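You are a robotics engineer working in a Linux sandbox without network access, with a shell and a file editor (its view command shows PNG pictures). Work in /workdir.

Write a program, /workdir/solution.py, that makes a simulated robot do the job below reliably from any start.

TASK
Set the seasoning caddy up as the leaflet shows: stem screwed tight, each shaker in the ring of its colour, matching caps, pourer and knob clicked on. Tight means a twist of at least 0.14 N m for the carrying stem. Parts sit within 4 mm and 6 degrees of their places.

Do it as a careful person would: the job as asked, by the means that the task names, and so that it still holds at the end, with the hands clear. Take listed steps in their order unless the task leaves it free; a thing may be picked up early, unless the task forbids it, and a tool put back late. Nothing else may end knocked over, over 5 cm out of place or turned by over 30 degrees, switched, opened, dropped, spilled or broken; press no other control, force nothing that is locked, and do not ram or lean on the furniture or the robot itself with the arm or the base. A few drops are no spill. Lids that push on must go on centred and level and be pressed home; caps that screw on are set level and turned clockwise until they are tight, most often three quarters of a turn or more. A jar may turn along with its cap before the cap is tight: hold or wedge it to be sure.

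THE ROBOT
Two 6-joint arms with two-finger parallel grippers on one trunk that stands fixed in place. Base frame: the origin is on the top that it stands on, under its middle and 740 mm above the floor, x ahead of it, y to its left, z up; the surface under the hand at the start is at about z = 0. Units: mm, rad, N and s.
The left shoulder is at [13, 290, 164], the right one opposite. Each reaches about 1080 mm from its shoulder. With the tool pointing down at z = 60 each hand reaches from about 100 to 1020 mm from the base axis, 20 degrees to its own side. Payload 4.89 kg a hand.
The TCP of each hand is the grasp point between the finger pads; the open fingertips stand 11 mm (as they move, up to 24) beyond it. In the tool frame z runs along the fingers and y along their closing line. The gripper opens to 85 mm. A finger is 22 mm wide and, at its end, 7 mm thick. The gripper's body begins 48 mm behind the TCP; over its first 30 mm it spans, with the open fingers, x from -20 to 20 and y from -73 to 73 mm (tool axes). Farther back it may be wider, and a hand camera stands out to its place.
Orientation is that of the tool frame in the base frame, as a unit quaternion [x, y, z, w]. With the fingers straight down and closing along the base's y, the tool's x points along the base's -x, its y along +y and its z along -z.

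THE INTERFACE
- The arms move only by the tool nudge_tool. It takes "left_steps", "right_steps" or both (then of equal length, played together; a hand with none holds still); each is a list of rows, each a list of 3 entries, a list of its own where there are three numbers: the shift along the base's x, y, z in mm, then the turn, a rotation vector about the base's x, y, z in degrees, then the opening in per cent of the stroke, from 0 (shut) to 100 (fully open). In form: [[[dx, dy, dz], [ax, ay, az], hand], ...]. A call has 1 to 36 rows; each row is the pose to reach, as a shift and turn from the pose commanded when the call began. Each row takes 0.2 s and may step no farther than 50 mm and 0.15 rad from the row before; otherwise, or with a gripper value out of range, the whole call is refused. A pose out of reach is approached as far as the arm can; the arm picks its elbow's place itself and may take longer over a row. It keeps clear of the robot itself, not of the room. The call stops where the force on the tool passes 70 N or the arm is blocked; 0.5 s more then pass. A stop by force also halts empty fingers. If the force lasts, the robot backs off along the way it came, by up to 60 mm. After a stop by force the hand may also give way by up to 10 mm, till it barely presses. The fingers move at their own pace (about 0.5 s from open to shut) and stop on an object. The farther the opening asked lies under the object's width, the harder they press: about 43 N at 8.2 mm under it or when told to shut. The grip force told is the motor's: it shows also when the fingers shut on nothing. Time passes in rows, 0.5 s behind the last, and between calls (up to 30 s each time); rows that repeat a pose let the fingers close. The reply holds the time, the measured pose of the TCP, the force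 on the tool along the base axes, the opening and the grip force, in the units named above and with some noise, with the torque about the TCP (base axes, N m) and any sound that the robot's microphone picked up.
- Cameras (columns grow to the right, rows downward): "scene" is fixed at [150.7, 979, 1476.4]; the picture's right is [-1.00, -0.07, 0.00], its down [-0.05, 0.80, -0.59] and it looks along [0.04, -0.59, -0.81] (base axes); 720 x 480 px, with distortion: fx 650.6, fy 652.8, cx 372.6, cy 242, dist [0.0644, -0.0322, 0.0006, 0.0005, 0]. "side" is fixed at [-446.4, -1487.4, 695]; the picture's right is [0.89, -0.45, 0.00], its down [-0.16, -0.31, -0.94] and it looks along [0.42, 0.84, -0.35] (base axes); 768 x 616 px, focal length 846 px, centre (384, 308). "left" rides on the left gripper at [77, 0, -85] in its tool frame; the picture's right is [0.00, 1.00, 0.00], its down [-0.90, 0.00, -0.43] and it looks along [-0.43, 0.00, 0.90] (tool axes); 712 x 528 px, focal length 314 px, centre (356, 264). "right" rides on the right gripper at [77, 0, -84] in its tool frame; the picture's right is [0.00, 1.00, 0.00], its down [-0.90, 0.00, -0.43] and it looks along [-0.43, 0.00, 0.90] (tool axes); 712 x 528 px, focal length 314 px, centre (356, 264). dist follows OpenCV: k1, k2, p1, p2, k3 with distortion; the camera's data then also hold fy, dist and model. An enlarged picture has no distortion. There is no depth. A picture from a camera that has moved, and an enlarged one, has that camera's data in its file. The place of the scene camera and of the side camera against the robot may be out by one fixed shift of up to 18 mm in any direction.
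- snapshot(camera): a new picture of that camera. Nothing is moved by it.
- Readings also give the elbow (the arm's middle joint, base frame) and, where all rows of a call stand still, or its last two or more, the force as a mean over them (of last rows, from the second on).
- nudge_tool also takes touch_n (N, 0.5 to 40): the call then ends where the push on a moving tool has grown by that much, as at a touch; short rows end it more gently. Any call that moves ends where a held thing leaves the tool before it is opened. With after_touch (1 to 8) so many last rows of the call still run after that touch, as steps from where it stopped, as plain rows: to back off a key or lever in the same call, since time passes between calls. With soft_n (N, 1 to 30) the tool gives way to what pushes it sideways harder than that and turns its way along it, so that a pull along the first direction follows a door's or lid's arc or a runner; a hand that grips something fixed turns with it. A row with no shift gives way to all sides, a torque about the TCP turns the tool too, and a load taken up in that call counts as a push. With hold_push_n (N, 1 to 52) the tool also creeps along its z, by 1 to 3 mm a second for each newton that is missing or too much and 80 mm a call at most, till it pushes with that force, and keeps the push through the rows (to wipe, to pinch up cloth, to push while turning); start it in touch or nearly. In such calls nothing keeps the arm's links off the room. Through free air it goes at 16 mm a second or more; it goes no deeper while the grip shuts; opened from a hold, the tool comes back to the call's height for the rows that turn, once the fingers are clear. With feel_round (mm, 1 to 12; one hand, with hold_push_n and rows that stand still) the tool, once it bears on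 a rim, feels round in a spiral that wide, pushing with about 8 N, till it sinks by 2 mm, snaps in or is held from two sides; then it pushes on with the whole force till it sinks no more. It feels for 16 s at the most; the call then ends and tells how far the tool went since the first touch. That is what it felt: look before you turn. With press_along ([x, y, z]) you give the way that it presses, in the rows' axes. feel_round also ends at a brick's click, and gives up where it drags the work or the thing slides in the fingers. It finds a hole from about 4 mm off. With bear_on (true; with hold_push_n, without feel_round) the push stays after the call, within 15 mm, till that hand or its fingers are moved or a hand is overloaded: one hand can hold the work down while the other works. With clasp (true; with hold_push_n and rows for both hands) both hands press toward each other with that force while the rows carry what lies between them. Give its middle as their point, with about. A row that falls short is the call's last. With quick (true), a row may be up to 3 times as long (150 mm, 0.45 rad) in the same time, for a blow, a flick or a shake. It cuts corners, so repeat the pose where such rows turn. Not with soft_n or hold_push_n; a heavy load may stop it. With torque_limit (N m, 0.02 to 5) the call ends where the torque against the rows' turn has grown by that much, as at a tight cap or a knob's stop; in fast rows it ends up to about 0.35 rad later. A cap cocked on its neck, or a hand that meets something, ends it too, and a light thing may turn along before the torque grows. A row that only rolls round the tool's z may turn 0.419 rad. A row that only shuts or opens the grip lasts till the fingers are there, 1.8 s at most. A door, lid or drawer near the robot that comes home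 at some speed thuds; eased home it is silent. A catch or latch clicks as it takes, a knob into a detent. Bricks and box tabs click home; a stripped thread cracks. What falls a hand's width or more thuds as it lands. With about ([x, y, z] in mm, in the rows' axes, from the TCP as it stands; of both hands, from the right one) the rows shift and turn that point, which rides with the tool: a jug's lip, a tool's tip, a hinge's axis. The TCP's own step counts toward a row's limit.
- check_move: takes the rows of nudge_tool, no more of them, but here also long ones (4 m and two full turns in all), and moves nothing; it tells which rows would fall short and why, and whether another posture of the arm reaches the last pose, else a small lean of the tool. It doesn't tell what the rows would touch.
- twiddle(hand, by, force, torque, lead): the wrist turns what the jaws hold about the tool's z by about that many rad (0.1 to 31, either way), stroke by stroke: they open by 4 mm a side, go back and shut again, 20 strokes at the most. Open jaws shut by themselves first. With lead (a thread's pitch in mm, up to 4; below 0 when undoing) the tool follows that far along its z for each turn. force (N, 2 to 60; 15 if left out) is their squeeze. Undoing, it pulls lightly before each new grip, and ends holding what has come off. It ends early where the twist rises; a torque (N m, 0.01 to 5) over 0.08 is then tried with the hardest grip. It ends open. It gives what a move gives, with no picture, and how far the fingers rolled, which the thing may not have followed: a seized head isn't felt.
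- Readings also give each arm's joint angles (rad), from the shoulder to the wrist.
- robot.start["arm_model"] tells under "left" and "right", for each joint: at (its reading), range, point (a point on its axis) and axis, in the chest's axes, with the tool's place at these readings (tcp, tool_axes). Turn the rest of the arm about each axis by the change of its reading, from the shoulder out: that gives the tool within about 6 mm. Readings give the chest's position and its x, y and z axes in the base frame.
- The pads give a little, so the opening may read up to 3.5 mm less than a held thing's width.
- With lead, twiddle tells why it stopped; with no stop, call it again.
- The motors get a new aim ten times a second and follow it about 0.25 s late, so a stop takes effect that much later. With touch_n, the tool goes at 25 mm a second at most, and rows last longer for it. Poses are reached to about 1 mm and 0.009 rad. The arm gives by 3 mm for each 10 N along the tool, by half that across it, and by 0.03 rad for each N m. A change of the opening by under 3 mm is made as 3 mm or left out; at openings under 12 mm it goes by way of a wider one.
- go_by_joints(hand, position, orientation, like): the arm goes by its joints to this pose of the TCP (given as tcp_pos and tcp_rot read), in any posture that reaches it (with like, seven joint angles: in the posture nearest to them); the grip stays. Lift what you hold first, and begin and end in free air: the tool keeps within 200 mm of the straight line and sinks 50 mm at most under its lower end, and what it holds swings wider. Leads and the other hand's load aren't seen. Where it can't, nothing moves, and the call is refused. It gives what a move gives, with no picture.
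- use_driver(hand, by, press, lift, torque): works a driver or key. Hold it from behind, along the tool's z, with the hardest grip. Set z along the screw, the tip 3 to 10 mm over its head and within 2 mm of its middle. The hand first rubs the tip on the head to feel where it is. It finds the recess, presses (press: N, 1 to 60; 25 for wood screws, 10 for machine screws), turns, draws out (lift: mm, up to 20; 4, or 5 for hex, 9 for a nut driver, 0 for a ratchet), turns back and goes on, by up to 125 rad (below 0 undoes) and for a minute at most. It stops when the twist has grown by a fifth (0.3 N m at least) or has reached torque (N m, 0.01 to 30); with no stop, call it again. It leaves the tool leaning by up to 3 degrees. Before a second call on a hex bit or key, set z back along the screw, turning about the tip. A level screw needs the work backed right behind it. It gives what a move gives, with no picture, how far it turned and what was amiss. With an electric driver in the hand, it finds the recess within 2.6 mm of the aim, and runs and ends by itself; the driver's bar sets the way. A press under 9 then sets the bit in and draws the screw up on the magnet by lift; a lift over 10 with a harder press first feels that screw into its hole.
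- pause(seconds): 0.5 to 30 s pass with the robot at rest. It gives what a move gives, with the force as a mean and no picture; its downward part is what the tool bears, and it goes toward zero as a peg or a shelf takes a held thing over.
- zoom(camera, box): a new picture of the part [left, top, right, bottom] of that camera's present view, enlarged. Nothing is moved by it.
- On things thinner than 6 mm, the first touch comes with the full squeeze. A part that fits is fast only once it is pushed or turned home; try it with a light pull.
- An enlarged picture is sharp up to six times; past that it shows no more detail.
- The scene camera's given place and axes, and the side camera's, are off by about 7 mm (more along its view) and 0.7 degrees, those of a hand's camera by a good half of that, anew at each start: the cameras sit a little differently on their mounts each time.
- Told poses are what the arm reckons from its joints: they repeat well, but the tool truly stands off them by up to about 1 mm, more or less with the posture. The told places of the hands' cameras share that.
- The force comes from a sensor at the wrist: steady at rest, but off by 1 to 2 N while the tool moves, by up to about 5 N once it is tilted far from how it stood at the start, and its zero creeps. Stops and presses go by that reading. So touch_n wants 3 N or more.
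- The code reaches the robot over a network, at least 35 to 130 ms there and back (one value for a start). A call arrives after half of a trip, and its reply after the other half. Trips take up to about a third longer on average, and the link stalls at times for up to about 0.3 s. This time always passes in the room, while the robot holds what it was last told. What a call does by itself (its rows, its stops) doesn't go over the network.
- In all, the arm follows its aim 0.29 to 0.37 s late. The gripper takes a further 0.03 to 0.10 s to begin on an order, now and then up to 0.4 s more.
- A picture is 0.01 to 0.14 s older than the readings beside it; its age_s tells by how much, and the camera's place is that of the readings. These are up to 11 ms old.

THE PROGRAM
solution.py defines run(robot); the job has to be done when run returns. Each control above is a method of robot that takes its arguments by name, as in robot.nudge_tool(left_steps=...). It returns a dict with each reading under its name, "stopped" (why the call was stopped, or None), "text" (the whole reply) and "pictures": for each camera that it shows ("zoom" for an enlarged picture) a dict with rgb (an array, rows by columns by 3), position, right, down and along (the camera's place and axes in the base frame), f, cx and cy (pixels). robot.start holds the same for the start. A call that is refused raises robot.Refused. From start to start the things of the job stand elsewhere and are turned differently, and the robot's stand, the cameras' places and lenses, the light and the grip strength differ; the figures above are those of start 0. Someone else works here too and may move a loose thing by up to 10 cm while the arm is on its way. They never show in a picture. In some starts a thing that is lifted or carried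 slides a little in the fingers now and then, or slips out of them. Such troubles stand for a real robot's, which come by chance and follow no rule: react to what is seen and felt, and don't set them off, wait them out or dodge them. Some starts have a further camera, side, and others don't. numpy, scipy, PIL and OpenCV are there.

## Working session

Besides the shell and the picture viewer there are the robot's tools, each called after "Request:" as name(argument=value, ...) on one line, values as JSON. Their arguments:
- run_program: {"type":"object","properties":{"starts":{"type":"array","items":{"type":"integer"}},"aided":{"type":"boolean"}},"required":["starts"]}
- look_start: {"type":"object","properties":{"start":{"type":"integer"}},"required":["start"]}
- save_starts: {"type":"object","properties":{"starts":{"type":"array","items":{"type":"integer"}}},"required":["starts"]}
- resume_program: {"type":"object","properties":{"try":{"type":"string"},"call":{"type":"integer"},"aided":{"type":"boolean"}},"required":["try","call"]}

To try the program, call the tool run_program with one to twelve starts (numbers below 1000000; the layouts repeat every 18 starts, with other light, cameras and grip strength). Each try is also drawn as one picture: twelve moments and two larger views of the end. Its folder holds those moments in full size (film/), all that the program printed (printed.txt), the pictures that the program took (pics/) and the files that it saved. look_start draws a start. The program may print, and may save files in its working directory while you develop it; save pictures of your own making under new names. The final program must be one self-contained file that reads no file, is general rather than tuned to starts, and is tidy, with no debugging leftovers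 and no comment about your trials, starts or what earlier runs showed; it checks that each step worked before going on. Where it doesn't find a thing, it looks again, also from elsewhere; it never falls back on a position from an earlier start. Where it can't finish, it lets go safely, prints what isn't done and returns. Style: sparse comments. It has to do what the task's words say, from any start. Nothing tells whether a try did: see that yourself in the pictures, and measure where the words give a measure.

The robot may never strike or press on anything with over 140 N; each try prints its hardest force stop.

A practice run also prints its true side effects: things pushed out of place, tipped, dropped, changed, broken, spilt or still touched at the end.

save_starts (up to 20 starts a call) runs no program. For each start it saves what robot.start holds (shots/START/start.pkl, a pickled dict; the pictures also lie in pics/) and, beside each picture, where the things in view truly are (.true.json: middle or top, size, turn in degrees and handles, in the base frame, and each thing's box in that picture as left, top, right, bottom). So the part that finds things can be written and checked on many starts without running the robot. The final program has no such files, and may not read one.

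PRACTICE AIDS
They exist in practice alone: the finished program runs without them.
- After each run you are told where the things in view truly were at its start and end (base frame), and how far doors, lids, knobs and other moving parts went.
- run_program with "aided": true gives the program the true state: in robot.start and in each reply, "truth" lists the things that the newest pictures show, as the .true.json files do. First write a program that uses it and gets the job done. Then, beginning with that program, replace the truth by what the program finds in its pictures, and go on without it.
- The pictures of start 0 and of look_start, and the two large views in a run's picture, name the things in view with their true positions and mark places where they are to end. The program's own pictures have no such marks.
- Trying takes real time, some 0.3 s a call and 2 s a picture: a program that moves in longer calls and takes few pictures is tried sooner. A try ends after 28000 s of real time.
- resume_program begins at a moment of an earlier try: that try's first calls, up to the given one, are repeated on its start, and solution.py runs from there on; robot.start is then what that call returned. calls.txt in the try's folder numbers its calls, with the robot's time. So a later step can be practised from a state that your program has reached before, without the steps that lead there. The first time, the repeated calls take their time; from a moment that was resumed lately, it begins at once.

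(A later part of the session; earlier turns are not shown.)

```bash
cd /workdir && cat src/i_job*
```

```text
# ---------------------------------------------------------------- the job

SQUEEZE, TWIST, PITCH, TRIES = 9.0, 0.24, 1.0, 12
PINCH_PUSH, FULL_PUSH = 21.0, 49.0


class Job:
    def __init__(self, robot):
        self.rig = Rig(robot)
        self.scene = Scene(self.rig)
        self.planner = Planner(self.scene)
        self.troubles = Trouble, robot.Refused

    def seat(self, part):
        return self.scene.block.pose @ part.seat

    def carry(self, part, hand, in_hand):
        part.hand, part.in_hand = hand, in_hand
        self.rig.load[hand] = moved(in_hand, part.shape.balls)
        self.scene.map_room()

    def let_go(self, hand):
        self.rig.load[hand] = NO_BALLS
        self.rig.grip(hand, self.rig.width(hand) + RELEASE)
        self.rig.move(hand, back(self.rig.tool(hand), 65), pace=12)

    def close_in(self, hand, goal, width):
        """Moves the open fingers round a part and shuts them on it."""
        rig = self.rig
        opening = rig.asked[hand]
        rig.line(hand, goal, pace=5, touch_n=6)
        if np.linalg.norm(rig.tool(hand).p - goal.p) > 3.5:
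            raise Trouble("the fingers met something")
        rig.grip(hand, width - SQUEEZE)
        if not -4.5 < rig.width(hand) - width < 3:
            rig.grip(hand, opening)
            raise Trouble("the fingers did not get the part")

    def approach(self, part):
        """Brings a hand close to a part, looking twice on the way. Gives the hand and its hold."""
        rig, scene, planner = self.rig, self.scene, self.planner
        for _ in range(4):
            if part.shape.round:
                part.pose = levelled(part.pose)
            scene.map_room(part)
            access = planner.access(part)
            scene.map_room()
            if not access:
                scene.examine(part, scene.overlook(part.middle, 220, 200))
                raise Trouble(f"there is no room to take the {part.name}")
            hand, hold, opening = access
            planned = part.pose @ hold.pose
            if abs(rig.width(hand) - opening) > 2:
                rig.grip(hand, opening)
            rig.travel(hand, planner.standoff(hand, planned), then=[planned, back(planned, 45)])
            far = rig.look(hand, part.middle, 250)
            scene.refresh([far], part)
            if part.lost:
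                part.doubts.append(part.middle)
                raise Trouble(f"the {part.name} is not where it was")
            scene.map_room(part)
            goal = part.pose @ hold.pose
            if apart(goal, planned) < 15 and planner.crowding(hand, goal, hold.width, opening) < np.inf:
                break
        else:
            raise Trouble(f"the {part.name} does not stay in one place")
        rig.move(hand, back(goal, 45), pace=25)
        near = rig.look(hand, part.middle, part.shape.size + 60)
        scene.check(part, [near])
        if not part.lost:
            scene.examine(part, [near, far])
        if part.lost or apart(part.pose @ hold.pose, goal) > 15:
            raise Trouble(f"the {part.name} has moved")
        rig.settle(hand, back(part.pose @ hold.pose, 45))
        return hand, hold

    def pick(self, part):
        rig = self.rig
        hand, hold = self.approach(part)
        part.used.append(hold)
        if hold.drag is not None:
            return self.draw_clear(part, hand, hold)
        self.close_in(hand, part.pose @ hold.pose, hold.width)
        if part.seated:
            return self.release(part, hand, self.screw(hand))
        part.origin, part.misses = part.pose, 0
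        self.carry(part, hand, hold.pose.inv())
        rig.move(hand, rig.tool(hand).shifted(50 * Z), pace=12)

    def draw_clear(self, part, hand, hold):
        """Rolls or slides a part a little way under the fingertips."""
        rig = self.rig
        part.tries += 1
        if rig.line(hand, (part.pose @ hold.pose).shifted(-6 * Z), pace=3, touch_n=4)["stopped"]:
            shares = np.clip(np.linspace(-0.15, 1.15, 26), 0, 1)
            rig.rub(hand, [rig.tool(hand).shifted(share * hold.drag) for share in shares], 5)
            part.pose = part.pose.shifted(hold.drag / (2 if part.rolls else 1))
        rig.move(hand, back(rig.tool(hand), 60), pace=8)

    def refit(self, part, views):
        """Finds how a part sits in the fingers."""
        tool = self.rig.tool(part.hand)
        match, quality, pose = self.scene.match(part, views), 0, tool @ part.in_hand
        for span, lean, enough in ((12, 24, 1), (21, 60, 0.38), (6, 12, 1)):
            if quality < enough:
                turns = np.outer(range(-lean, lean + 1, 6), Y * DEG)
                quality, pose = match.track(pose, (span, 0, span), turns, PINCHED, tool.R, keep=9)
        if quality > LIKELY:
            self.carry(part, part.hand, tool.inv() @ pose)

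    def hand_over(self, part):
        """Passes a part to the other hand, which takes it by its top. Tells whether there was a way."""
        rig, giver, taker = self.rig, part.hand, OTHER[part.hand]
        self.refit(part, [rig.look(giver, part.middle, part.shape.size + 60)])
        meeting = self.planner.meeting(part)
        if not meeting:
            return False
        pose, hold = meeting
        rig.grip(taker, hold.width + 20)
        rig.travel(giver, pose)
        views = [rig.look(giver, (pose @ part.in_hand).apply(part.shape.middle), part.shape.size + 60)]
        before = part.in_hand
        self.refit(part, views)
        if apart(before, part.in_hand) > 6:
            raise Trouble(f"the {part.name} slid in the fingers")
        goal = part.pose @ hold.pose
        rig.travel(taker, back(goal, 80), alone=True)
        rig.move(taker, back(goal, 45), pace=25)
        view = rig.look(taker, part.middle, part.shape.size + 60)
        quality, seen = self.scene.match(part, [view]).track(part.pose, (3, 3, 3), [0 * Z], SEATED * [1, 1, 3, 5, 5, 1])
        if quality > LIKELY and apart(seen, part.pose) < 8:
            goal = seen @ hold.pose
        rig.settle(taker, back(goal, 45))
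        self.close_in(taker, goal, hold.width)
        part.misses = 0
        self.carry(part, taker, hold.pose.inv())
        self.let_go(giver)
        return True

    def aim(self, part, view):
        """The tool pose that seats a held part, by a view of both the part and what it goes onto."""
        scene, base = self.scene, part.base
        seat = scene.match(scene.block, [view]).refine(scene.block.pose, (2, 1.5, 1, 0.7), SEATED) @ part.seat
        if base is not scene.block:
            match, expected = scene.match(base, [view], coloured=False), seat @ part.seat.inv() @ base.seat
            seen = match.refine(expected, (2, 1.5, 1, 0.7), SEATED * [0.3, 0.3, 0.1, 1, 1, 1])
            if match.shown(seen) > 0.4 and match.quality(seen) < 0.15:
                base.done, base.seated, base.lost = False, False, True
                raise Trouble(f"the {base.name} has left its place")
            seat = seat.shifted(np.clip(seen.p - expected.p, -1, 1) * [1, 1, 0])
        R = swing(part.pose.axis, Z) @ part.pose.R if part.shape.round else seat.R
        return Pose(seat.p, R) @ part.in_hand.inv()

    def insert(self, part, goal):
        """Lowers a held part into its place. Tells how far short of home it ends."""
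        rig, hand, snaps = self.rig, part.hand, self.rig.snaps

        def short():
            return rig.tool(hand).p[2] - goal.p[2]

        rig.line(hand, goal.shifted(-1.5 * Z), pace=2, touch_n=4)
        if short() > part.entry - 5:
            rig.rub(hand, [rig.tool(hand)] * 8, 10, feel_round=5)
        if short() > part.entry - 5:
            part.misses += 1
            raise Trouble(f"the {part.name} did not go in")
        if part.fastening == "click" and rig.snaps == snaps:
            rig.push(hand, PINCH_PUSH)
        elif short() > (6 if part.fastening == "screw" else 2) and rig.snaps == snaps:
            rig.push(hand, 8)
        return short()

    def screw(self, hand):
        """Turns the stem clockwise. Tells whether the twist was reached."""
        for _ in range(5):
            stopped = self.rig.call("twiddle", hand=hand, by=12, force=20, torque=TWIST, lead=PITCH)["stopped"]
            self.rig.asked[hand] = self.rig.width(hand)
            if stopped:
                return "torque asked" in stopped
        return False

    def place(self, part):
        """Puts a held part in its place. Tells whether the hand has room for that."""
        rig, scene, hand = self.rig, self.scene, part.hand
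        for _ in range(3):
            _, planned = self.planner.placing(hand, part, part.in_hand, rig.width(hand), self.seat(part))
            if planned is None:
                return False
            rig.travel(hand, planned.shifted((part.entry + HOVER) * Z), then=[planned])
            view = rig.look(hand, self.seat(part).apply(part.entry * Z), 250)
            self.refit(part, [view])
            scene.refresh([view], scene.block)
            if scene.block.lost:
                raise Trouble("the block is not where it was")
            goal = self.aim(part, view)
            if not part.upright(part.in_hand):
                return False
            width = rig.width(hand)
            if apart(goal, planned) < 12 and self.planner.crowding(hand, goal.shifted(3 * Z), width, width + 6) < np.inf:
                break
        else:
            return False
        rig.move(hand, goal.shifted((part.entry + 7) * Z), pace=15)
        view = rig.look(hand, self.seat(part).apply((part.entry + part.shape.top / 3) * Z), 140)
        self.refit(part, [view])
        goal = self.aim(part, view)
        rig.settle(hand, goal.shifted((part.entry + 5) * Z))
        snaps = rig.snaps
        short = self.insert(part, goal)
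        part.hand, part.seated, rig.load[hand] = None, True, NO_BALLS
        if part.fastening == "screw":
            self.release(part, hand, self.screw(hand))
        else:
            self.release(part, hand, rig.snaps > snaps if part.fastening else short < 3)
        return True

    def release(self, part, hand, firm):
        """Lets go of a part in its place; it is done if it is firm and seen to sit well."""
        self.let_go(hand)
        part.done = self.inspect(part, [self.rig.look(hand, part.middle, 160)]) and firm
        part.tries += int(not part.done and part.fastening != "click")

    def sighting(self, part, views):
        """The quality with which a part is seen at its place, and whether it sits well there."""
        seat, middle = self.seat(part), part.shape.middle
        quality, pose = self.scene.match(part, views).track(seat, (3, 3, 3), [0 * Z], FREE / 3)
        return quality, np.linalg.norm(pose.apply(middle) - seat.apply(middle)) < 3.5 and angle(pose.axis, Z) < 5 * DEG

    def inspect(self, part, views):
        """Whether a part sits well, looking also from above where in doubt. One that is not there counts as lost."""
        scene = self.scene
        scene.map_room()
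        quality, well = self.sighting(part, views)
        if quality < LIKELY or not well:
            quality, well = self.sighting(part, views + scene.overlook(part.middle, 260, 160))
        if quality < FAINT:
            part.done, part.seated, part.lost = False, False, True
            raise Trouble(f"the {part.name} is not in its place")
        return well

    def press(self, part):
        """Presses a part that sits loosely in its place home with the fingertips."""
        rig, scene = self.rig, self.scene
        scene.map_room(part)
        hand, goal = self.planner.pressing(part, PRESSING)
        scene.map_room()
        rig.grip(hand, PRESSING)
        rig.travel(hand, back(goal, 50), then=[goal])
        rig.settle(hand, back(goal, 35))
        rig.line(hand, back(goal, -3), pace=3, touch_n=4)
        if rig.tool(hand).p[2] - goal.p[2] < part.entry:
            rig.push(hand, FULL_PUSH if part.fastening else 10)
        home = abs(rig.tool(hand).p[2] - goal.p[2]) < 3
        rig.move(hand, back(goal, 70), pace=12)
        part.done = self.inspect(part, [rig.look(hand, part.middle, 160)]) and home
        if not part.done:
            part.seated = False
            raise Trouble(f"the {part.name} did not go home")

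    def set_down(self, part):
        """Puts a held part on a free spot."""
        rig, hand, spot = self.rig, part.hand, self.planner.resting_place(part)
        goal = self.planner.placing(hand, part, part.in_hand, rig.width(hand), spot)[1] or spot @ part.in_hand.inv()
        rig.travel(hand, goal.shifted(50 * Z), then=[goal])
        rig.line(hand, goal.shifted(-10 * Z), pace=4, touch_n=4)
        part.pose, part.hand = spot, None
        self.let_go(hand)
        self.scene.map_room()

    def held(self):
        return [part for part in self.scene.parts if part.hand]

    def advance(self, part):
        """Does the next thing that a part needs."""
        scene = self.scene
        missing = [thing for thing in scene.missing() if thing in (scene.block, part) or not (thing.sought or part.hand)]
        if self.held() and not part.hand:
            self.set_down(self.held()[0])
        elif missing:
            scene.seek(missing[0])
        elif part.hand:
            upright = part.upright(part.in_hand)
            if not (upright and part.misses < 3 and self.place(part)):
                part.tries += int(upright)
                if not self.hand_over(part):
                    part.tries += int(not upright)
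                    self.set_down(part)
        elif part.seated and part.fastening != "screw":
            self.press(part)
        else:
            self.pick(part)

    def recover(self):
        """Takes note of a part that has fallen, and draws the hands back after a mishap."""
        rig = self.rig
        for part in self.held():
            if not len(rig.load[part.hand]):
                part.pose, part.hand, part.lost = rig.tool(part.hand) @ part.in_hand, None, True
                rig.call("pause", seconds=4)
        self.scene.map_room()
        for hand in sorted(HANDS, key=lambda hand: len(rig.load[hand])):
            tool, held, other = rig.tool(hand), rig.hand_balls(hand), rig.body(OTHER[hand])
            away = tool.shifted(45 * Z) if len(rig.load[hand]) else back(tool, 45)
            now, then = (rig.clearance(hand, rig.arms[hand].joints(pose), held, other) for pose in (tool, away))
            if now < min(then, 20):
                rig.line(hand, away, pace=12)

    def attempt(self, step, *arguments):
        """Tells whether a step went without trouble."""
        with suppress(*self.troubles):
            step(*arguments)
            return True
        for _ in range(2):
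            with suppress(*self.troubles):
                self.recover()
                break
        return False

    def survey(self):
        rig = self.rig
        for hand in HANDS:
            rig.line(hand, Pose(rig.tool(hand).p * [1, 1, 0] + 400 * Z, rig.tool(hand).R))
        return any(self.attempt(self.scene.explore, rig.rng.uniform(-40, 40, 3) * (n > 0)) for n in range(4))

    def review(self):
        """Looks over the caddy for parts that have left their places."""
        scene = self.scene
        views = scene.overlook(scene.block.middle + 50 * Z, 300, 320)
        done = [part for part in scene.parts if part.done]
        for part in done if views else ():
            if not any(other.base is part for other in done) and self.sighting(part, views)[0] < FAINT:
                self.inspect(part, views)

    def pending(self):
        return next((part for part in self.scene.parts if not part.done and part.tries < TRIES
                     and (part.base is self.scene.block or part.base.done)), None)

    def run(self):
        for _ in range(3 if self.survey() else 0):
            while part := self.pending():
                if not self.attempt(self.advance, part):
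                    part.tries += 1
            for part in self.held() * 3:
                if part.hand:
                    self.attempt(self.set_down, part)
            if self.attempt(self.review):
                break


def run(robot):
    job = Job(robot)
    job.run()
    left = [part.name for part in job.scene.parts if not part.done]
    print("Not done: " + ", ".join(left) if left else "The caddy is set up.")
```

```bash
cd /workdir && cat src/a_head* src/d_arm* src/e_rig*
```

```text
"""Sets the seasoning caddy up in the leaflet's order: stem, knob, shakers, caps, cruet, pourer, scoop.

Parts are found by fitting their outlines to hand-camera pictures. A part that lies on its side
is passed to the other hand, which takes it by its top. Units: mm, rad, N.
"""
import itertools
from collections import namedtuple
from contextlib import suppress
from functools import cached_property, lru_cache
from operator import itemgetter

import cv2
import numpy as np
from scipy.optimize import least_squares
from scipy.spatial import cKDTree
from scipy.spatial.distance import cdist
from scipy.spatial.transform import Rotation

HANDS = ("left", "right")
OTHER = {"left": "right", "right": "left"}
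X, Y, Z = np.eye(3)
DOWN = np.diag([-1.0, 1.0, -1.0])
DEG = np.pi / 180
NO_BALLS = np.zeros((0, 4))
first = itemgetter(0)


class Trouble(Exception):
    """A step did not work and has to be tried again."""


class Pose(namedtuple("Pose", "p R")):
    def __matmul__(self, other):
        return Pose(self.R @ other.p + self.p, self.R @ other.R)

    def inv(self):
        return Pose(-self.R.T @ self.p, self.R.T)

    def apply(self, points):
        return np.asarray(points, float) @ self.R.T + self.p

    def shifted(self, by):
        return Pose(self.p + by, self.R)

    @property
    def axis(self):
        return self.R[:, 2]


def turn(vector):
    return cv2.Rodrigues(np.asarray(vector, float))[0]


def turn_vector(R):
    return Rotation.from_matrix(R).as_rotvec()


def at(point=(0, 0, 0), yaw=0.0):
    return Pose(np.array(point, float), turn(Z * yaw))


def unit(v):
    return v / np.maximum(np.linalg.norm(v, axis=-1, keepdims=True), 1e-9)


def angle(a, b):
    return np.arccos(np.clip(a @ b, -1, 1))


def swing(a, b):
    """The shortest turn that takes direction a to direction b."""
    return turn(unit(np.cross(a, b)) * angle(a, b))


def row_of(a, b, step):
    a, b = np.array(a, float), np.array(b, float)
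    return np.linspace(a, b, int(np.ceil(np.linalg.norm(b - a) / step)) + 1)


def grid(*spans, step):
    lines = [np.linspace(lo, hi, int(np.ceil((hi - lo) / step)) + 1) for lo, hi in spans]
    return np.stack(np.meshgrid(*lines, indexing="ij"), -1).reshape(-1, len(spans))


def between(a, b, share):
    return Pose(a.p + share * (b.p - a.p), turn(share * turn_vector(b.R @ a.R.T)) @ a.R)


def apart(a, b):
    """How far two poses are from each other, a degree counting as a millimetre."""
    return np.linalg.norm(a.p - b.p) + np.linalg.norm(turn_vector(a.R @ b.R.T)) / DEG


def balls(points, radius):
    points = np.atleast_2d(np.array(points, float))
    return np.c_[points, np.full(len(points), radius)]


def moved(pose, some):
    return np.c_[pose.apply(some[:, :3]), some[:, 3]]


def gap(a, b):
    return (cdist(a[:, :3], b[:, :3]) - a[:, 3:] - b[:, 3]).min()


# ---------------------------------------------------------------- the robot's shape

STROKE = 85.0
UPPER_ARM, FOREARM, WRIST, TOOL, SIDESTEP = 425.0, 392.0, 100.0, 242.0, 134.0


def tip(opening):
    """How far the fingertips stand beyond the TCP; they swing on links."""
    return np.sqrt(57.0 ** 2 - (opening / 2 - 5) ** 2) - 32.3


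@lru_cache(256)
def gripper_balls(opening):
    """The gripper in the tool frame, as rows of centre and radius."""
    y, z = opening / 2, tip(opening)
    knuckle = np.array([0, y + 7.7, z - 45.6])
    joint = np.array([0, 56 + 7 * min(1, opening / 45), -64 - 0.28 * opening])
    finger = [balls(grid((-7.5, 7.5), (y + 3.5, y + 3.5), (z - 34, z - 3.5), step=5.1), 3.7),
              balls(grid((-4, 4), (y + 10, y + 10), (z - 40, z - 10), step=8), 4.2)]
    for x in (-8, 8):
        outer = knuckle + [x, 17.5, -6]
        finger += [balls(row_of(outer, joint + x * X, 10), 7.5), balls(knuckle + [x, 8, -2], 7.5),
                   balls(row_of(knuckle + x * X, [1.6 * x, 12.7, -78], 12), 7.5)]
    finger = np.vstack(finger + [balls([0, 45, -80], 14)])
    body = [balls(grid((0, 0), (-12, 12), (-64, -64), step=12), 17),
            balls(grid((0, 0), (-24, 24), (-84, -84), step=24), 21),
            balls(grid((-18, 18), (-18, 18), (-113, -113), step=18), 16),
            balls([[0, 0, -132], [0, 0, -155]], 41), balls([[81, 0, -99]], 22), balls([[53, 0, -116]], 13),
            balls([[-42, 0, -92], [-42, 0, -112]], 19)]
    return np.vstack([finger, finger * [1, -1, 1, 1]] + body)


MAST = np.vstack([balls(grid((-20, 15), (-18, 18), (20, 60), step=20), 32),
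                  balls(grid((-100, 45), (-10, 10), (108, 108), step=20), 26),
                  balls(row_of((-10, 0, 110), (-170, 0, 790), 30), 35), balls((-140, 0, 910), 110)])


class Arm:
    """Kinematics of one arm in its elbow-up posture; the left arm mirrors the right one."""

    def __init__(self, start, hand):
        model = start["arm_model"][hand]
        self.mirror = np.array([1.0, -1.0 if hand == "left" else 1.0, 1.0])
        self.origin = np.array(start["chest position"]) + model["point"][0]
        self.limits = np.delete(np.array(model["range"]), 2, 0) + [0.04, -0.04]
        self.limits[4] = 0.3, np.pi - 0.3
        foot = self.origin * [1, 1, 0]
        self.column = np.vstack([balls(foot, 78), balls(row_of(foot + 45 * Z, foot + 185 * Z, 28), 63)])
        self.collar = balls(circle(54, 78, foot[:2], 20)[:, :3], 24)
        self.collar = np.vstack([self.collar - [0, 0, drop, 0] for drop in (0, 25, 50)])

    def frames(self, q):
        heading = turn(Z * q[0])
        ahead, side = heading[:, 0], heading[:, 1]
        elbow = UPPER_ARM * (np.sin(q[1]) * ahead + np.cos(q[1]) * Z)
        wrist = elbow + FOREARM * (np.sin(q[1] + q[2]) * ahead + np.cos(q[1] + q[2]) * Z)
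        pitched = heading @ turn(Y * (q[1] + q[2] - q[3]))
        R = pitched @ turn(X * (np.pi / 2 - q[4])) @ DOWN @ turn(Z * q[5])
        return side, elbow, wrist, pitched[:, 0], R

    def pose(self, q):
        side, _, wrist, link, R = self.frames(q)
        p = wrist + SIDESTEP * side + WRIST * link + TOOL * R[:, 2]
        return Pose(self.origin + p * self.mirror, R * np.outer(self.mirror, self.mirror))

    def joints(self, pose, strict=True):
        """Joint angles for a tool pose, or None where it is out of reach."""
        R = pose.R * np.outer(self.mirror, self.mirror)
        w = (pose.p - self.origin) * self.mirror - TOOL * R[:, 2]
        out = np.hypot(w[0], w[1])
        if out < SIDESTEP + (12 if strict else 0):
            return None
        pan = np.arctan2(w[1], w[0]) - np.arcsin(SIDESTEP / out)
        R = turn(-Z * pan) @ R
        lean, pitch = np.arcsin(np.clip(-R[1, 2], -1, 1)), np.arctan2(-R[0, 2], -R[2, 2])
        spin = (turn(Y * pitch) @ turn(-X * lean) @ DOWN).T @ R
        x, z = np.sqrt(out ** 2 - SIDESTEP ** 2) - WRIST * np.cos(pitch), w[2] + WRIST * np.sin(pitch)
        bend = (x * x + z * z - UPPER_ARM ** 2 - FOREARM ** 2) / (2 * UPPER_ARM * FOREARM)
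        if strict and abs(bend) > 0.96:
            return None
        bend = np.arccos(np.clip(bend, -1, 1))
        lift = np.arctan2(x, z) - np.arctan2(FOREARM * np.sin(bend), UPPER_ARM + FOREARM * np.cos(bend))
        q = np.array([pan, lift, bend, lift + bend - pitch, lean + np.pi / 2, np.arctan2(spin[1, 0], spin[0, 0])])
        inside = np.all((q >= self.limits[:, 0]) & (q <= self.limits[:, 1]))
        return q if inside or not strict else None

    def links(self, q):
        """Balls round the upper arm, the forearm and the wrist."""
        side, elbow, wrist, link, R = self.frames(q)
        centre = wrist + SIDESTEP * side + WRIST * link

        def chain(a, b, count, radius):
            return balls(self.origin + np.linspace(a, b, count) * self.mirror, radius)

        upper = [chain(60 * side, 150 * side, 4, 63), chain(138 * side, 138 * side + 0.2 * elbow, 3, 63),
                 chain(138 * side + 0.28 * elbow, 138 * side + 0.8 * elbow, 8, 48),
                 chain(elbow, elbow + 150 * side, 5, 64)]
        fore = [chain(elbow + 7 * side, wrist + 7 * side, 13, 44)]
        hand = [chain(wrist - 12 * side, wrist + SIDESTEP * side, 6, 43),
                chain(centre - 122 * link, centre, 5, 43),
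                chain(centre - 22 * R[:, 2], centre + 62 * R[:, 2], 4, 42)]
        return np.vstack(upper), np.vstack(fore), np.vstack(hand)


# ---------------------------------------------------------------- moving and looking

WALL_X, UNSEEN_TOP, CLOTH_TOP = 725.0, 135.0, 30.0
GIVE = np.array([0.15, 0.15, 0.35])
PARKS = [(pan, lift) for lift in (-0.25, -0.6) for pan in (-0.35, -0.9, 0.15, -1.5, -2.1, -2.6, 0.7)]


class Rig:
    """Both arms, with what they hold and what stands round them."""

    def __init__(self, robot):
        self.robot, self.reading = robot, robot.start
        self.arms = {hand: Arm(robot.start, hand) for hand in HANDS}
        self.lenses = {hand: Lens(robot.start["pictures"][hand], self.tool(hand)) for hand in HANDS}
        self.collars = np.vstack([arm.collar for arm in self.arms.values()])
        self.asked = dict.fromkeys(HANDS, STROKE)
        self.load = dict.fromkeys(HANDS, NO_BALLS)
        self.room, self.floor = cKDTree([[1e4, 0, 0]]), UNSEEN_TOP
        self.barred = {hand: [] for hand in HANDS}
        self.snaps = 0
        self.rng = np.random.default_rng(0)

    def tool(self, hand):
        return Pose(np.array(self.reading[hand + "_tcp_pos"], float),
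                    Rotation.from_quat(self.reading[hand + "_tcp_rot"]).as_matrix())

    def joints(self, hand):
        return np.delete(self.reading[hand + "_joint angles"], 2)

    def width(self, hand):
        return self.reading[hand + "_width"]

    def force(self, hand):
        return np.array(self.reading[hand + "_force"], float)

    def hand_balls(self, hand):
        return np.vstack([gripper_balls(self.width(hand)), self.load[hand]])

    def body(self, hand, q=None, held=None):
        arm = self.arms[hand]
        q = self.joints(hand) if q is None else q
        held = self.hand_balls(hand) if held is None else held
        return np.vstack([arm.column, *arm.links(q), moved(arm.pose(q), held)])

    def room_gap(self, some, floor):
        free = self.room.query(some[:, :3], distance_upper_bound=some[:, 3].max() + 30)[0]
        return (np.minimum(free, np.minimum(some[:, 2] - floor, WALL_X - some[:, 0])) - some[:, 3]).min()

    def gaps(self, hand, q, held, other, floor=0.0):
        """The room round an arm at joints q: to the things about it, and to where the robot would stop itself.
        `held` rides on its tool, `other` is the other arm."""
        arm = self.arms[hand]
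        upper, fore, wrist = arm.links(q)
        end = moved(arm.pose(q), held)
        links = np.vstack([upper, fore, wrist])
        robot = min(gap(np.vstack([end, wrist]), np.vstack([upper, other, arm.column, self.collars])) - 24,
                    gap(np.vstack([upper, fore]), other) - 14, gap(np.vstack([end, links]), MAST) - 14,
                    gap(fore, np.vstack([end, arm.column])) - 14)
        return np.array([min(self.room_gap(end, floor), self.room_gap(links, 0) - 5), 2.5 * robot])

    def clearance(self, hand, q, held, other):
        return -np.inf if q is None else self.gaps(hand, q, held, other).min()

    def room_at(self, hand, pose, held):
        """The clearance at a tool pose once the other arm is out of the way."""
        return self.clearance(hand, self.arms[hand].joints(pose), held, self.arms[OTHER[hand]].column)

    def route(self, hand, start, goal, held, other, tries=0):
        """Joint angles along a clear way from start to goal, or None."""
        arm = self.arms[hand]
        ends = np.array([self.gaps(hand, q, held, other, self.floor) for q in (start, goal)])
        points = np.array([arm.pose(q).p for q in (start, goal)])

        def leg(a, b):
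            return np.linspace(a, b, int(np.abs((b - a) * [9, 9, 7, 4, 4, 2]).max() * 3) + 2)

        def clear(a, b):
            for q in self.rng.permutation(leg(a, b)):
                eased = ends - 1 + np.outer(np.linalg.norm(points - arm.pose(q).p, axis=1), [0.1, 0.2])
                if np.any(self.gaps(hand, q, held, other, self.floor) < np.minimum(eased.min(0), [20, 10])):
                    return False
            return True

        def exits(q):
            pose = arm.pose(q)
            away = unit((pose.p - arm.origin) * [1, 1, 0])
            shifts = [60 * Z, 130 * Z, 80 * Z + 90 * away, 80 * Z - 90 * X, 240 * Z, 240 * Z + 120 * away]
            found = (arm.joints(pose.shifted(shift)) for shift in shifts)
            return [q] + [v for v in found if v is not None and abs(v[5] - q[5]) < 1 and clear(q, v)]

        if clear(start, goal):
            return leg(start, goal)
        pairs = sorted(itertools.product(enumerate(exits(start)), enumerate(exits(goal))),
                       key=lambda pair: pair[0][0] + pair[1][0])
        ways = [[a, b] for (_, a), (_, b) in pairs]
        for a, b in ways[:] * (tries // len(ways)):
            via = (a + b) / 2 + self.rng.normal([0, -0.2, -0.2, 0, 0, 0], [0.4, 0.3, 0.3, 0.5, 0.3, 0.6])
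            ways.append([a, np.clip(via, *arm.limits.T), b])
        for way in ways:
            if all(clear(a, b) for a, b in zip(way, way[1:])):
                stops = [start, *way, goal]
                return np.vstack([leg(a, b) for a, b in zip(stops, stops[1:])])
        return None

    def parks(self, hand):
        """Postures in which an idle arm can wait, the present one first."""
        now = self.joints(hand)
        spots = [np.array([pan, lift, 1.5 - lift, 1.5, np.pi / 2, now[5]]) for pan, lift in PARKS]
        return [now] + sorted(spots, key=lambda q: np.abs(q - now)[:2].sum())

    def call(self, control, **arguments):
        self.reading = getattr(self.robot, control)(**arguments)
        self.snaps += any(sound in str(self.reading.get("heard")) for sound in ("snap", "click"))
        return self.reading

    def send(self, hand, poses, **options):
        origin = self.tool(hand)
        grip = float(np.clip(100 * self.asked[hand] / STROKE, 0, 100))
        rows = [[(pose.p - origin.p).tolist(), np.degrees(turn_vector(pose.R @ origin.R.T)).tolist(), grip]
                for pose in poses]
        reply = self.call("nudge_tool", **{hand + "_steps": rows}, **options)
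        if len(self.load[hand]) and (self.width(hand) < self.asked[hand] + 3 or "left the tool" in str(reply["stopped"])):
            self.load[hand] = NO_BALLS
            raise Trouble("it slipped out of the fingers")
        return reply

    def follow(self, hand, path, pace=45.0, **options):
        """Moves through a list of close poses, at about `pace` mm a row."""
        steps = [max(np.linalg.norm(b.p - a.p) / pace, np.linalg.norm(turn_vector(b.R @ a.R.T)) / 0.135)
                 for a, b in zip(path, path[1:])]
        marks = np.r_[0, np.cumsum(steps)]
        rows = []
        for mark in np.linspace(0, marks[-1], int(marks[-1]) + 2)[1:]:
            i = min(np.searchsorted(marks, mark, "right") - 1, len(steps) - 1)
            rows.append(between(path[i], path[i + 1], (mark - marks[i]) / max(steps[i], 1e-9)))
        while rows:
            origin = self.tool(hand)
            far = [np.linalg.norm(turn_vector(pose.R @ origin.R.T)) > 2.9 for pose in rows[:34]]
            count = far.index(True) if any(far) else len(far)
            reply = self.send(hand, rows[:count] + [rows[count - 1]], **options)
            rows = rows[count:]
            if reply["stopped"] or np.linalg.norm(self.tool(hand).p - (rows[0] if rows else path[-1]).p) > 60:
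                break
        if not reply["stopped"] and np.linalg.norm(self.tool(hand).p - path[-1].p) > 5:
            self.barred[hand].append(path[-1])
        return reply

    def line(self, hand, goal, **options):
        return self.follow(hand, [self.tool(hand), goal], **options)

    def move(self, hand, goal, **options):
        reply = self.line(hand, goal, **options)
        if "left the tool" in str(reply["stopped"]):
            reply = self.line(hand, goal, **options)
        self.arrive(hand, goal, reply)

    def arrive(self, hand, goal, reply):
        if reply["stopped"] or np.linalg.norm(self.tool(hand).p - goal.p) > 5:
            raise Trouble(f"the {hand} arm did not arrive: {reply['stopped']}")

    def drive(self, hand, way):
        path = [self.tool(hand)] + [self.arms[hand].pose(q) for q in way[1:]]
        self.arrive(hand, path[-1], self.follow(hand, path, pace=28.0 if len(self.load[hand]) else 45.0))

    def way_to(self, hand, park, tries):
        """The way to a waiting posture, or None."""
        held, other = self.hand_balls(hand), self.body(OTHER[hand])
        if self.clearance(hand, park, held, other) < 10:
            return None
        return self.route(hand, self.joints(hand), park, held, other, tries)

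    def go(self, hand, stops, alone):
        """Drives to the first of some postures once the other arm has made room for all. Tells whether it could."""
        idle, held = OTHER[hand], self.hand_balls(hand)
        needs = [min(self.gaps(hand, q, held, self.arms[idle].column)[1], 20) for q in stops]
        options = []
        for rank, park in enumerate(self.parks(idle)[:1 if alone else None]):
            other = self.body(idle, park)
            rooms = [self.gaps(hand, q, held, other)[1] for q in stops]
            if alone or all(room >= min(need, 0) for room, need in zip(rooms, needs)):
                options.append((max(np.subtract(needs, rooms).max(), 0) + 0.1 * rank, rank, park, other))
        for tries, (_, rank, park, other) in itertools.product((0, 150), sorted(options, key=first)[:5]):
            aside = self.way_to(idle, park, tries) if rank else []
            way = None if aside is None else self.route(hand, self.joints(hand), stops[0], held, other, tries)
            if way is not None:
                if rank:
                    self.drive(idle, aside)
                self.drive(hand, way)
                return True
        return False

    def withdraw(self, hand):
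        for park in self.parks(hand)[1:]:
            if (way := self.way_to(hand, park, 40)) is not None:
                return self.drive(hand, way)

    def travel(self, hand, goal, then=(), alone=False):
        """Goes round obstacles to a pose. The other arm first makes room, also for the poses in `then`."""
        stops = [self.arms[hand].joints(pose) for pose in (goal, *then)]
        if stops[0] is None:
            raise Trouble("out of reach")
        stops = [q for q in stops if q is not None]
        if not self.go(hand, stops, alone):
            self.withdraw(hand)
            if not self.go(hand, stops, alone):
                raise Trouble("no clear way")

    def settle(self, hand, goal):
        for _ in range(3):
            here = self.tool(hand)
            if np.linalg.norm(here.p - goal.p) < 0.35 and np.linalg.norm(turn_vector(here.R @ goal.R.T)) < 0.004:
                return
            self.move(hand, goal)

    def lean(self, hand, push):
        """Shifts the arm's aim by as much as the arm gives under this push."""
        tool = self.tool(hand)
        self.send(hand, [tool @ at(GIVE * (push @ tool.R))] * 3)

    def push(self, hand, force):
        """Bears down ever harder until something snaps or the force is reached, then eases off."""
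        snaps, rest = self.snaps, self.force(hand)
        for _ in range(int(force / 6) + 1):
            missing = force - (self.force(hand) - rest)[2]
            if missing < 2 or self.snaps > snaps:
                break
            self.lean(hand, -min(missing, 12) * Z)
        self.lean(hand, self.force(hand) - rest)

    def rub(self, hand, poses, force, **options):
        """Goes through some poses while bearing down, then eases off."""
        rest = self.force(hand)
        self.send(hand, poses, hold_push_n=force, press_along=[0, 0, -1], **options)
        self.lean(hand, self.force(hand) - rest)

    def grip(self, hand, opening):
        self.asked[hand] = max(opening, 0)
        self.send(hand, [self.tool(hand)] * 2)

    def zoom(self, hand, box, depth, with_load=False):
        picture = self.robot.zoom(camera=hand, box=[int(round(v)) for v in box])["pictures"]["zoom"]
        blind = [self.body(h, held=gripper_balls(self.width(h)) if with_load else None) for h in HANDS]
        return View(picture, self.lenses[hand], np.vstack(blind + [MAST]), depth)

    def look(self, hand, point, size):
        """An enlarged picture of a region `size` mm across, in which held things count as seen."""
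        tool, lens = self.tool(hand), self.lenses[hand]
        return self.zoom(hand, lens.box(tool, point, size), (tool @ lens.mount).inv().apply(point)[2], True)
```

```bash
cd /workdir && cat src/f_parts* src/h_plan*
```

```text
# ---------------------------------------------------------------- the things of the job

Hold = namedtuple("Hold", "pose width cost drag", defaults=[None])
TOP, SIDE, BOTTOM = 0, 90, 180
ROUND = tuple(range(0, 360, 15))


def holds(point, width, reach, pitch, cost=0.0, spins=ROUND):
    """Tool poses in a part's frame that pinch `point`, the fingertips' corners passing it by `reach`."""
    point = point * Z if np.isscalar(point) else np.array(point, float)
    leans = (0, 15, -15, 30, -30, 45, -45) if pitch == SIDE else (0, 15, -15, 30, -30)
    found = []
    for spin, lean, roll in itertools.product(spins, leans, (0, np.pi) if pitch == SIDE else (0,)):
        R = turn(Z * spin * DEG) @ turn(Y * (pitch + lean) * DEG) @ DOWN @ turn(Z * roll)
        bite = (reach - 11 * abs(np.sin(lean * DEG))) / np.cos(lean * DEG)
        if bite > 1:
            found.append(Hold(Pose(point + (bite - tip(width)) * R[:, 2], R), width, cost + abs(lean) / 15))
    return found


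def end_holds(length):
    """Holds that pinch a lying part end to end."""
    return [Hold(at(length / 2 * Z, spin * DEG) @ Pose(0 * Z, turn(X * side * np.pi / 2))
                 @ at((off, 0, 8 - tip(length))), length, 6 + abs(off) / 3)
            for spin, side, off in itertools.product(ROUND, (1, -1), (0, 6, -6))]


class Thing:
    """Something on the table. `tilts` are the ways in which it may rest, in degrees, the likeliest first."""

    def __init__(self, name, shape, tilts=(0,), sites=None, yaws=(-180, 180)):
        self.name, self.shape, self.tilts, self.sites, self.yaws = name, shape, tilts, sites, yaws
        self.pose, self.lost, self.seated, self.hand = None, True, False, None
        self.doubts, self.sought = [], False

    @property
    def middle(self):
        return self.pose.apply(self.shape.middle)


class Part(Thing):
    """A thing that goes onto `base` at `seat` (in the block's frame), first meeting it `entry` mm higher.
    Fingertips press it home at `crown`."""

    def __init__(self, name, shape, tilts, base, seat, entry, fastening, grips, crown=None):
        super().__init__(name, shape, tilts)
        self.base, self.seat, self.entry, self.fastening, self.holds = base, at(seat), entry, fastening, grips
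        self.crown = np.array(crown or (0, 0, shape.top), float)
        self.in_hand, self.origin, self.done = None, None, False
        self.tries, self.misses, self.used = 0, 0, []
        self.skin = cKDTree(np.vstack([solid.skin(2.0)[:, :3] for solid in shape.solids]))

    @property
    def rolls(self):
        return self.shape.round and abs(self.pose.axis[2]) < 0.5

    def upright(self, in_hand):
        """Whether it can be put in its place when it sits like this in the tool's frame."""
        return angle(in_hand.axis, -Z) < (5 if self.fastening == "screw" else 40) * DEG


def caddy_parts(block):
    """The parts in the order of the leaflet."""
    usual = (0, 90, 180, 70, 110, 20)
    stem = Part("stem", STEM, (0, 88), block, (*STUD, 32), 12, "screw",
                holds(100, 24.6, 10, TOP) + holds(50, 16, 7.5, SIDE) + holds(35, 16, 7.5, SIDE, 1))
    knob = Part("knob", KNOB, usual, stem, (*STUD, 144), 12, "click",
                holds(23.5, 38, 10, TOP) + holds(23.5, 38, 14, SIDE) + holds(0, 24, 8, SIDE) + holds(6, 24, 6, BOTTOM))
    grips = (holds(50, 44, 9, TOP) + holds(18, 44, 16, SIDE) + holds(47, 44, 16, SIDE, 1) + holds(10, 44, 12, BOTTOM)
             + end_holds(74))
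    shakers = [Part(f"{colour} shaker", shaker_shape(colour), usual, block, (*ring, FLOOR), 18, None, grips)
               for colour, ring in RINGS.items()]
    grips = holds(9.5, 44, 6.5, TOP) + holds(7, 44, 12, SIDE) + holds(6.5, 44, 6.5, BOTTOM)
    caps = [Part(f"{colour} cap", cap_shape(colour), (0, 20, 180, 160, 90), shaker, (*ring, 74.8), 11, "click", grips)
            for (colour, ring), shaker in zip(RINGS.items(), shakers)]
    cruet = Part("cruet", CRUET, usual, block, (*CRUET_WELL, FLOOR), 18, None,
                 holds(101, 24, 9, TOP) + holds(40, 50, 18, SIDE) + holds(58, 50, 18, SIDE, 1)
                 + holds(25, 50, 18, SIDE, 1) + holds(12, 50, 14, BOTTOM))
    pourer = Part("pourer", POURER, (90, 75, 105, 0), cruet, (*CRUET_WELL, 106), 16, "click",
                  holds(23.5, 21, 5.5, TOP) + holds(2.5, 12.6, 7, SIDE) + holds(0, 12.6, 7, SIDE, 1)
                  + holds(2.5, 12.6, 4.5, SIDE, 3) + holds(28.5, 21, 7, SIDE, 2), (0, 0, 27.5))
    grips = holds(26, 32, 4.5, TOP, 2) + holds(8, 32, 8, BOTTOM)
    for x in (35, 50, 62):
        grips += holds((x, 0, 28), 12, 6, TOP, x / 50, (0, 180)) + holds((x, 0, 24), 12, 6, BOTTOM, 0, (0, 180))
    for side, roll in itertools.product((1, -1), (0, np.pi)):
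        R = turn(X * side * np.pi / 2) @ turn(Z * roll)
        grips.append(Hold(Pose(16 * Z + (12 - tip(32)) * R[:, 2], R), 32, 0))
    scoop = Part("scoop", SCOOP, (0, 180, 90, -90), block, (*CUP_WELL, FLOOR), 18, None, grips, (38, 0, 31.5))
    return [stem, knob, *shakers, *caps, cruet, pourer, scoop]


# ---------------------------------------------------------------- choosing holds and poses

HOVER, RELEASE, PRESSING, ROLLING, DRAG = 55.0, 11.0, 14.0, 4.0, 36.0
DETOUR = 30.0


def back(pose, by):
    return pose @ at((0, 0, -by))


def tilt(tool):
    return angle(tool.axis, -Z) / DEG


def cheapest(options, rest):
    """The least total cost and its option. `options` are pairs of a first cost and an option."""
    best = np.inf, None
    for cost, option in sorted(options, key=first):
        if cost >= best[0]:
            break
        best = min(best, (cost + rest(option), option), key=first)
    return best


def shortage(room, wanted):
    return np.inf if room < 1 else max(wanted - room, 0) ** 2 / 15


class Planner:
    """Chooses among the ways to take, pass and place a part; after failures the choice is varied."""

    def __init__(self, scene):
        self.scene, self.rig = scene, scene.rig

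    def effort(self, hand, tool, part):
        q = self.rig.arms[hand].joints(tool)
        if q is None:
            return np.inf
        roll = 0.15 * abs(q[5] - self.rig.joints(hand)[5]) + 2 * max(abs(q[5]) - 2.5, 0)
        barred = any(np.linalg.norm(tool.p - pose.p) < 25 and angle(tool.axis, pose.axis) < 10 * DEG
                     for pose in self.rig.barred[hand])
        return (tilt(tool) / 20) ** 2 + roll + 40 * barred + self.rig.rng.uniform(0, min(part.tries, 4))

    def crowding(self, hand, tool, width, opening):
        """A cost for how near the hand comes to other things on its way to a pose."""
        wide = gripper_balls(opening)
        if any(self.rig.room_at(hand, tool, held) < 0.8 for held in (wide, gripper_balls(width))):
            return np.inf
        way = back(tool, 12), back(tool, 45), back(tool, 80), tool.shifted(50 * Z)
        return shortage(min(self.rig.room_at(hand, pose, wide) for pose in way), 13)

    def blindness(self, hand, tool, points, screens):
        return 5 * screened((tool @ self.rig.lenses[hand].mount).p, points, screens).mean()

    def standoff(self, hand, tool):
        """A clear pose behind the given one from which to look at it."""
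        held = self.rig.hand_balls(hand)
        return max((back(tool, by) for by in (130, 100, 80)),
                   key=lambda pose: min(self.rig.room_at(hand, pose, held), 18))

    def placing(self, hand, part, in_hand, width, seat):
        """The cost and tool pose with which a part is best put at `seat`."""
        screens, rim = self.scene.screens(part, part.base), seat.apply(circle(25, part.entry, step=10)[:, :3])
        tools = [seat @ at(yaw=spin * DEG) @ in_hand.inv() for spin in (ROUND if part.shape.round else (0,))]
        carried = np.vstack([gripper_balls(width), moved(in_hand, part.shape.balls)])

        def rest(tool):
            cost = self.crowding(hand, tool.shifted(1.5 * Z), width, width + RELEASE)
            if cost < np.inf:
                cost += shortage(self.rig.room_at(hand, tool.shifted((part.entry + HOVER) * Z), carried), 13)
                cost += self.blindness(hand, tool.shifted((part.entry + 6) * Z), rim, screens)
            return cost

        return cheapest([(self.effort(hand, tool, part), tool) for tool in tools], rest)

    def pressing(self, part, width):
        """The hand and pose that set the fingertips on a seated part's crown."""
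        crown = (self.scene.block.pose @ part.seat).apply(part.crown)
        tools = [back(pointing_down(crown, spin * DEG), tip(width)) for spin in ROUND]
        _, choice = cheapest([(self.effort(hand, tool, part) + np.linalg.norm(self.rig.tool(hand).p - tool.p) / 100,
                               (hand, tool)) for hand in HANDS for tool in tools],
                             lambda option: self.crowding(*option, width, width))
        if choice is None:
            raise Trouble(f"no hand can reach the {part.name}")
        return choice

    def takeovers(self, part, in_hand, width):
        """Costs and holds with which the other hand can take a held part by its top."""
        giver = np.vstack([moved(back(in_hand.inv(), by), gripper_balls(width + RELEASE * wider))
                           for by, wider in ((0, 0), (0, 1), (20, 1))])
        found = []
        for hold in part.holds:
            if part.upright(hold.pose.inv()):
                taker = np.vstack([moved(back(hold.pose, by), gripper_balls(hold.width + 20 * wider))
                                   for by, wider in ((0, 0), (0, 1), (25, 1))])
                spread = angle(hold.pose.axis, in_hand.inv().axis) / DEG
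                cost = shortage(gap(giver, taker), 8) + 1.5 * hold.cost + max(spread - 90, 0) / 20
                if cost < np.inf and self.fits(part, hold, hold.width + 20):
                    found.append((cost, hold))
        return sorted(found, key=first)

    def fits(self, part, hold, opening):
        fingers = np.vstack([moved(back(hold.pose, by), gripper_balls(opening)) for by in (0, 15)]
                            + [moved(hold.pose, gripper_balls(hold.width + 4))])
        return (part.skin.query(fingers[:, :3])[0] > fingers[:, 3]).all()

    def grasp(self, part):
        """The hand, hold and opening with which a loose part is best taken."""
        seat, screens = self.scene.block.pose @ part.seat, self.scene.screens(part)
        skin, later = part.pose.apply(part.shape.skin[::25, :3]), {}

        def onward(hand, hold):
            in_hand = hold.pose.inv()
            key = hand, hold.width, *np.round(np.r_[in_hand.p, 10 * in_hand.axis, in_hand.R[0] * (not part.shape.round)])
            if key not in later:
                later[key] = (self.placing(hand, part, in_hand, hold.width, seat)[0] if part.upright(in_hand)
                              else min((cost for cost, _ in self.takeovers(part, in_hand, hold.width)), default=np.inf))
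            return min(later[key], DETOUR)

        def rest(option):
            hand, hold, opening = option
            tool = part.pose @ hold.pose
            cost = self.crowding(hand, tool, hold.width, opening) if self.fits(part, hold, opening) else np.inf
            if cost < np.inf:
                cost += onward(hand, hold) + self.blindness(hand, back(tool, 45), skin, screens)
            return cost

        options = []
        for hand, hold in itertools.product(HANDS, part.holds):
            tool = part.pose @ hold.pose
            if tilt(tool) < 52:
                cost = (self.effort(hand, tool, part) + hold.cost + 8 * (not part.upright(hold.pose.inv()))
                        + np.linalg.norm(tool.p - self.rig.arms[hand].origin) / 150
                        + 3 * sum(hold is used for used in part.used))
                options += [(cost + extra, (hand, hold, min(hold.width + by, STROKE)))
                            for by, extra in ((24, 0), (14, 2), (8, 6))]
        return cheapest(options, rest)[1]

    def rolling(self, part):
        """The hand, hold and opening with which the fingertips draw a low part toward the open."""
        rig, skin = self.rig, part.pose.apply(part.shape.skin[:, :3])
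        ridge = skin[skin[:, 2] > skin[:, 2].max() - 1].mean(0)
        heading = np.arctan2(part.pose.axis[1], part.pose.axis[0])
        body, columns = moved(part.pose, part.shape.balls), np.vstack([arm.column for arm in rig.arms.values()])
        options = []
        for yaw in heading + np.radians((90, -90) if part.rolls else ROUND[::2]):
            way = turn(Z * yaw)[:, 0]
            ahead, open_air = body + np.r_[DRAG / 2 * way + 2 * Z, 0], balls(ridge + 50 * way + 20 * Z, 60)
            if min(rig.room_gap(ahead, -np.inf), gap(ahead, columns)) > 0:
                hemmed = -min(rig.room_gap(open_air, -np.inf), gap(open_air, columns) - 30, 0) / 3
                for hand, lean, spin in itertools.product(HANDS, (0, 15, 30), (0, np.pi)):
                    R = turn(Z * yaw) @ turn(Y * lean * DEG)
                    tool = Pose(ridge - DRAG / 4 * way, R) @ pointing_down((-11 * (lean > 0), 0, tip(ROLLING)), spin)
                    hold = Hold(part.pose.inv() @ tool, ROLLING, 0, DRAG * way)
                    options.append((hemmed + self.effort(hand, tool, part), (hand, hold, ROLLING)))

        def rest(option):
            hand, hold, _ = option
            tool = part.pose @ hold.pose
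            return sum(self.crowding(hand, pose, ROLLING, ROLLING) for pose in (tool, tool.shifted(hold.drag)))

        return cheapest(options, rest)[1] if np.ptp(skin[:, 2]) < 56 else None

    def access(self, part):
        """How to take a part, or how to draw it clear first where it is hemmed in."""
        grasp = self.grasp(part)
        if grasp:
            hand, hold, opening = grasp
            if opening > hold.width + 10 and self.crowding(hand, part.pose @ hold.pose, hold.width, opening) < 7:
                return grasp
        return (not grasp or part.tries % 3 < 2) and self.rolling(part) or grasp

    def resting_place(self, part):
        """A free spot for a held part: upright if it is held so, else as it lay before."""
        scene = self.scene
        spots = np.vstack([part.origin.apply(part.shape.middle)]
                          + [board.pose.apply(grid((-60, 60), (-60, 60), (0, 0), step=30))
                             for board in scene.known(scene.boards)])
        others = np.vstack([scene.screens(part), moved(scene.block.pose, BLOCK.balls), self.rig.collars])
        spot = max(spots, key=lambda spot: min(gap(balls(spot, 0), others), 110) - np.linalg.norm(spot - part.middle) / 20)
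        R = part.origin.R
        if angle(part.in_hand.axis, -Z) < 50 * DEG:
            R = swing(part.origin.axis, Z) @ R if part.origin.axis[2] > 0 else np.eye(3)
        p = spot - R @ part.shape.middle
        return Pose(np.r_[p[:2], scene.ground(spot[None, :2])[0] - (part.shape.skin[:, :3] @ R[2]).min()], R)

    def meeting(self, part):
        """The giver's pose and the taker's hold for passing a part to the other hand."""
        rig, giver, taker = self.rig, part.hand, OTHER[part.hand]
        across = Y * (-1 if giver == "left" else 1)
        options = []
        for cost, hold in self.takeovers(part, part.in_hand, rig.width(giver))[:10]:
            relative = part.in_hand @ hold.pose
            for _ in range(120):
                middle = Z + relative.axis + rig.rng.normal(0, 0.2, 3)
                level = Rotation.align_vectors([across, -Z], [unit(Z - relative.axis), unit(middle)])[0].as_matrix()
                pose = Pose(rig.rng.uniform((300, -200, 170), (540, 200, 400)), turn(rig.rng.normal(0, 0.4, 3)) @ level)
                efforts = self.effort(giver, pose, part) + self.effort(taker, pose @ relative, part)
                options.append((cost + efforts / 4 + pose.p[2] / 80, (pose, hold)))

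        def rest(option):
            pose, hold = option
            goal, held = pose @ part.in_hand @ hold.pose, gripper_balls(hold.width + 20)
            rooms = [rig.room_at(giver, tool, rig.hand_balls(giver)) for tool in (pose, back(pose, 60))]
            rooms += [rig.room_at(taker, tool, held) for tool in (goal, back(goal, 80))]
            if min(rooms) > 0:
                for a, b in ((pose, goal), (back(pose, 60), goal), (pose, back(goal, 80))):
                    qa, qb = rig.arms[giver].joints(a), rig.arms[taker].joints(b)
                    rooms += [gap(np.vstack(rig.arms[giver].links(qa)), rig.body(taker, qb, held)) - 20,
                              gap(np.vstack(rig.arms[taker].links(qb)), rig.body(giver, qa)) - 20]
            return shortage(min(rooms) - 8, 15)

        return cheapest(options, rest)[1]
```

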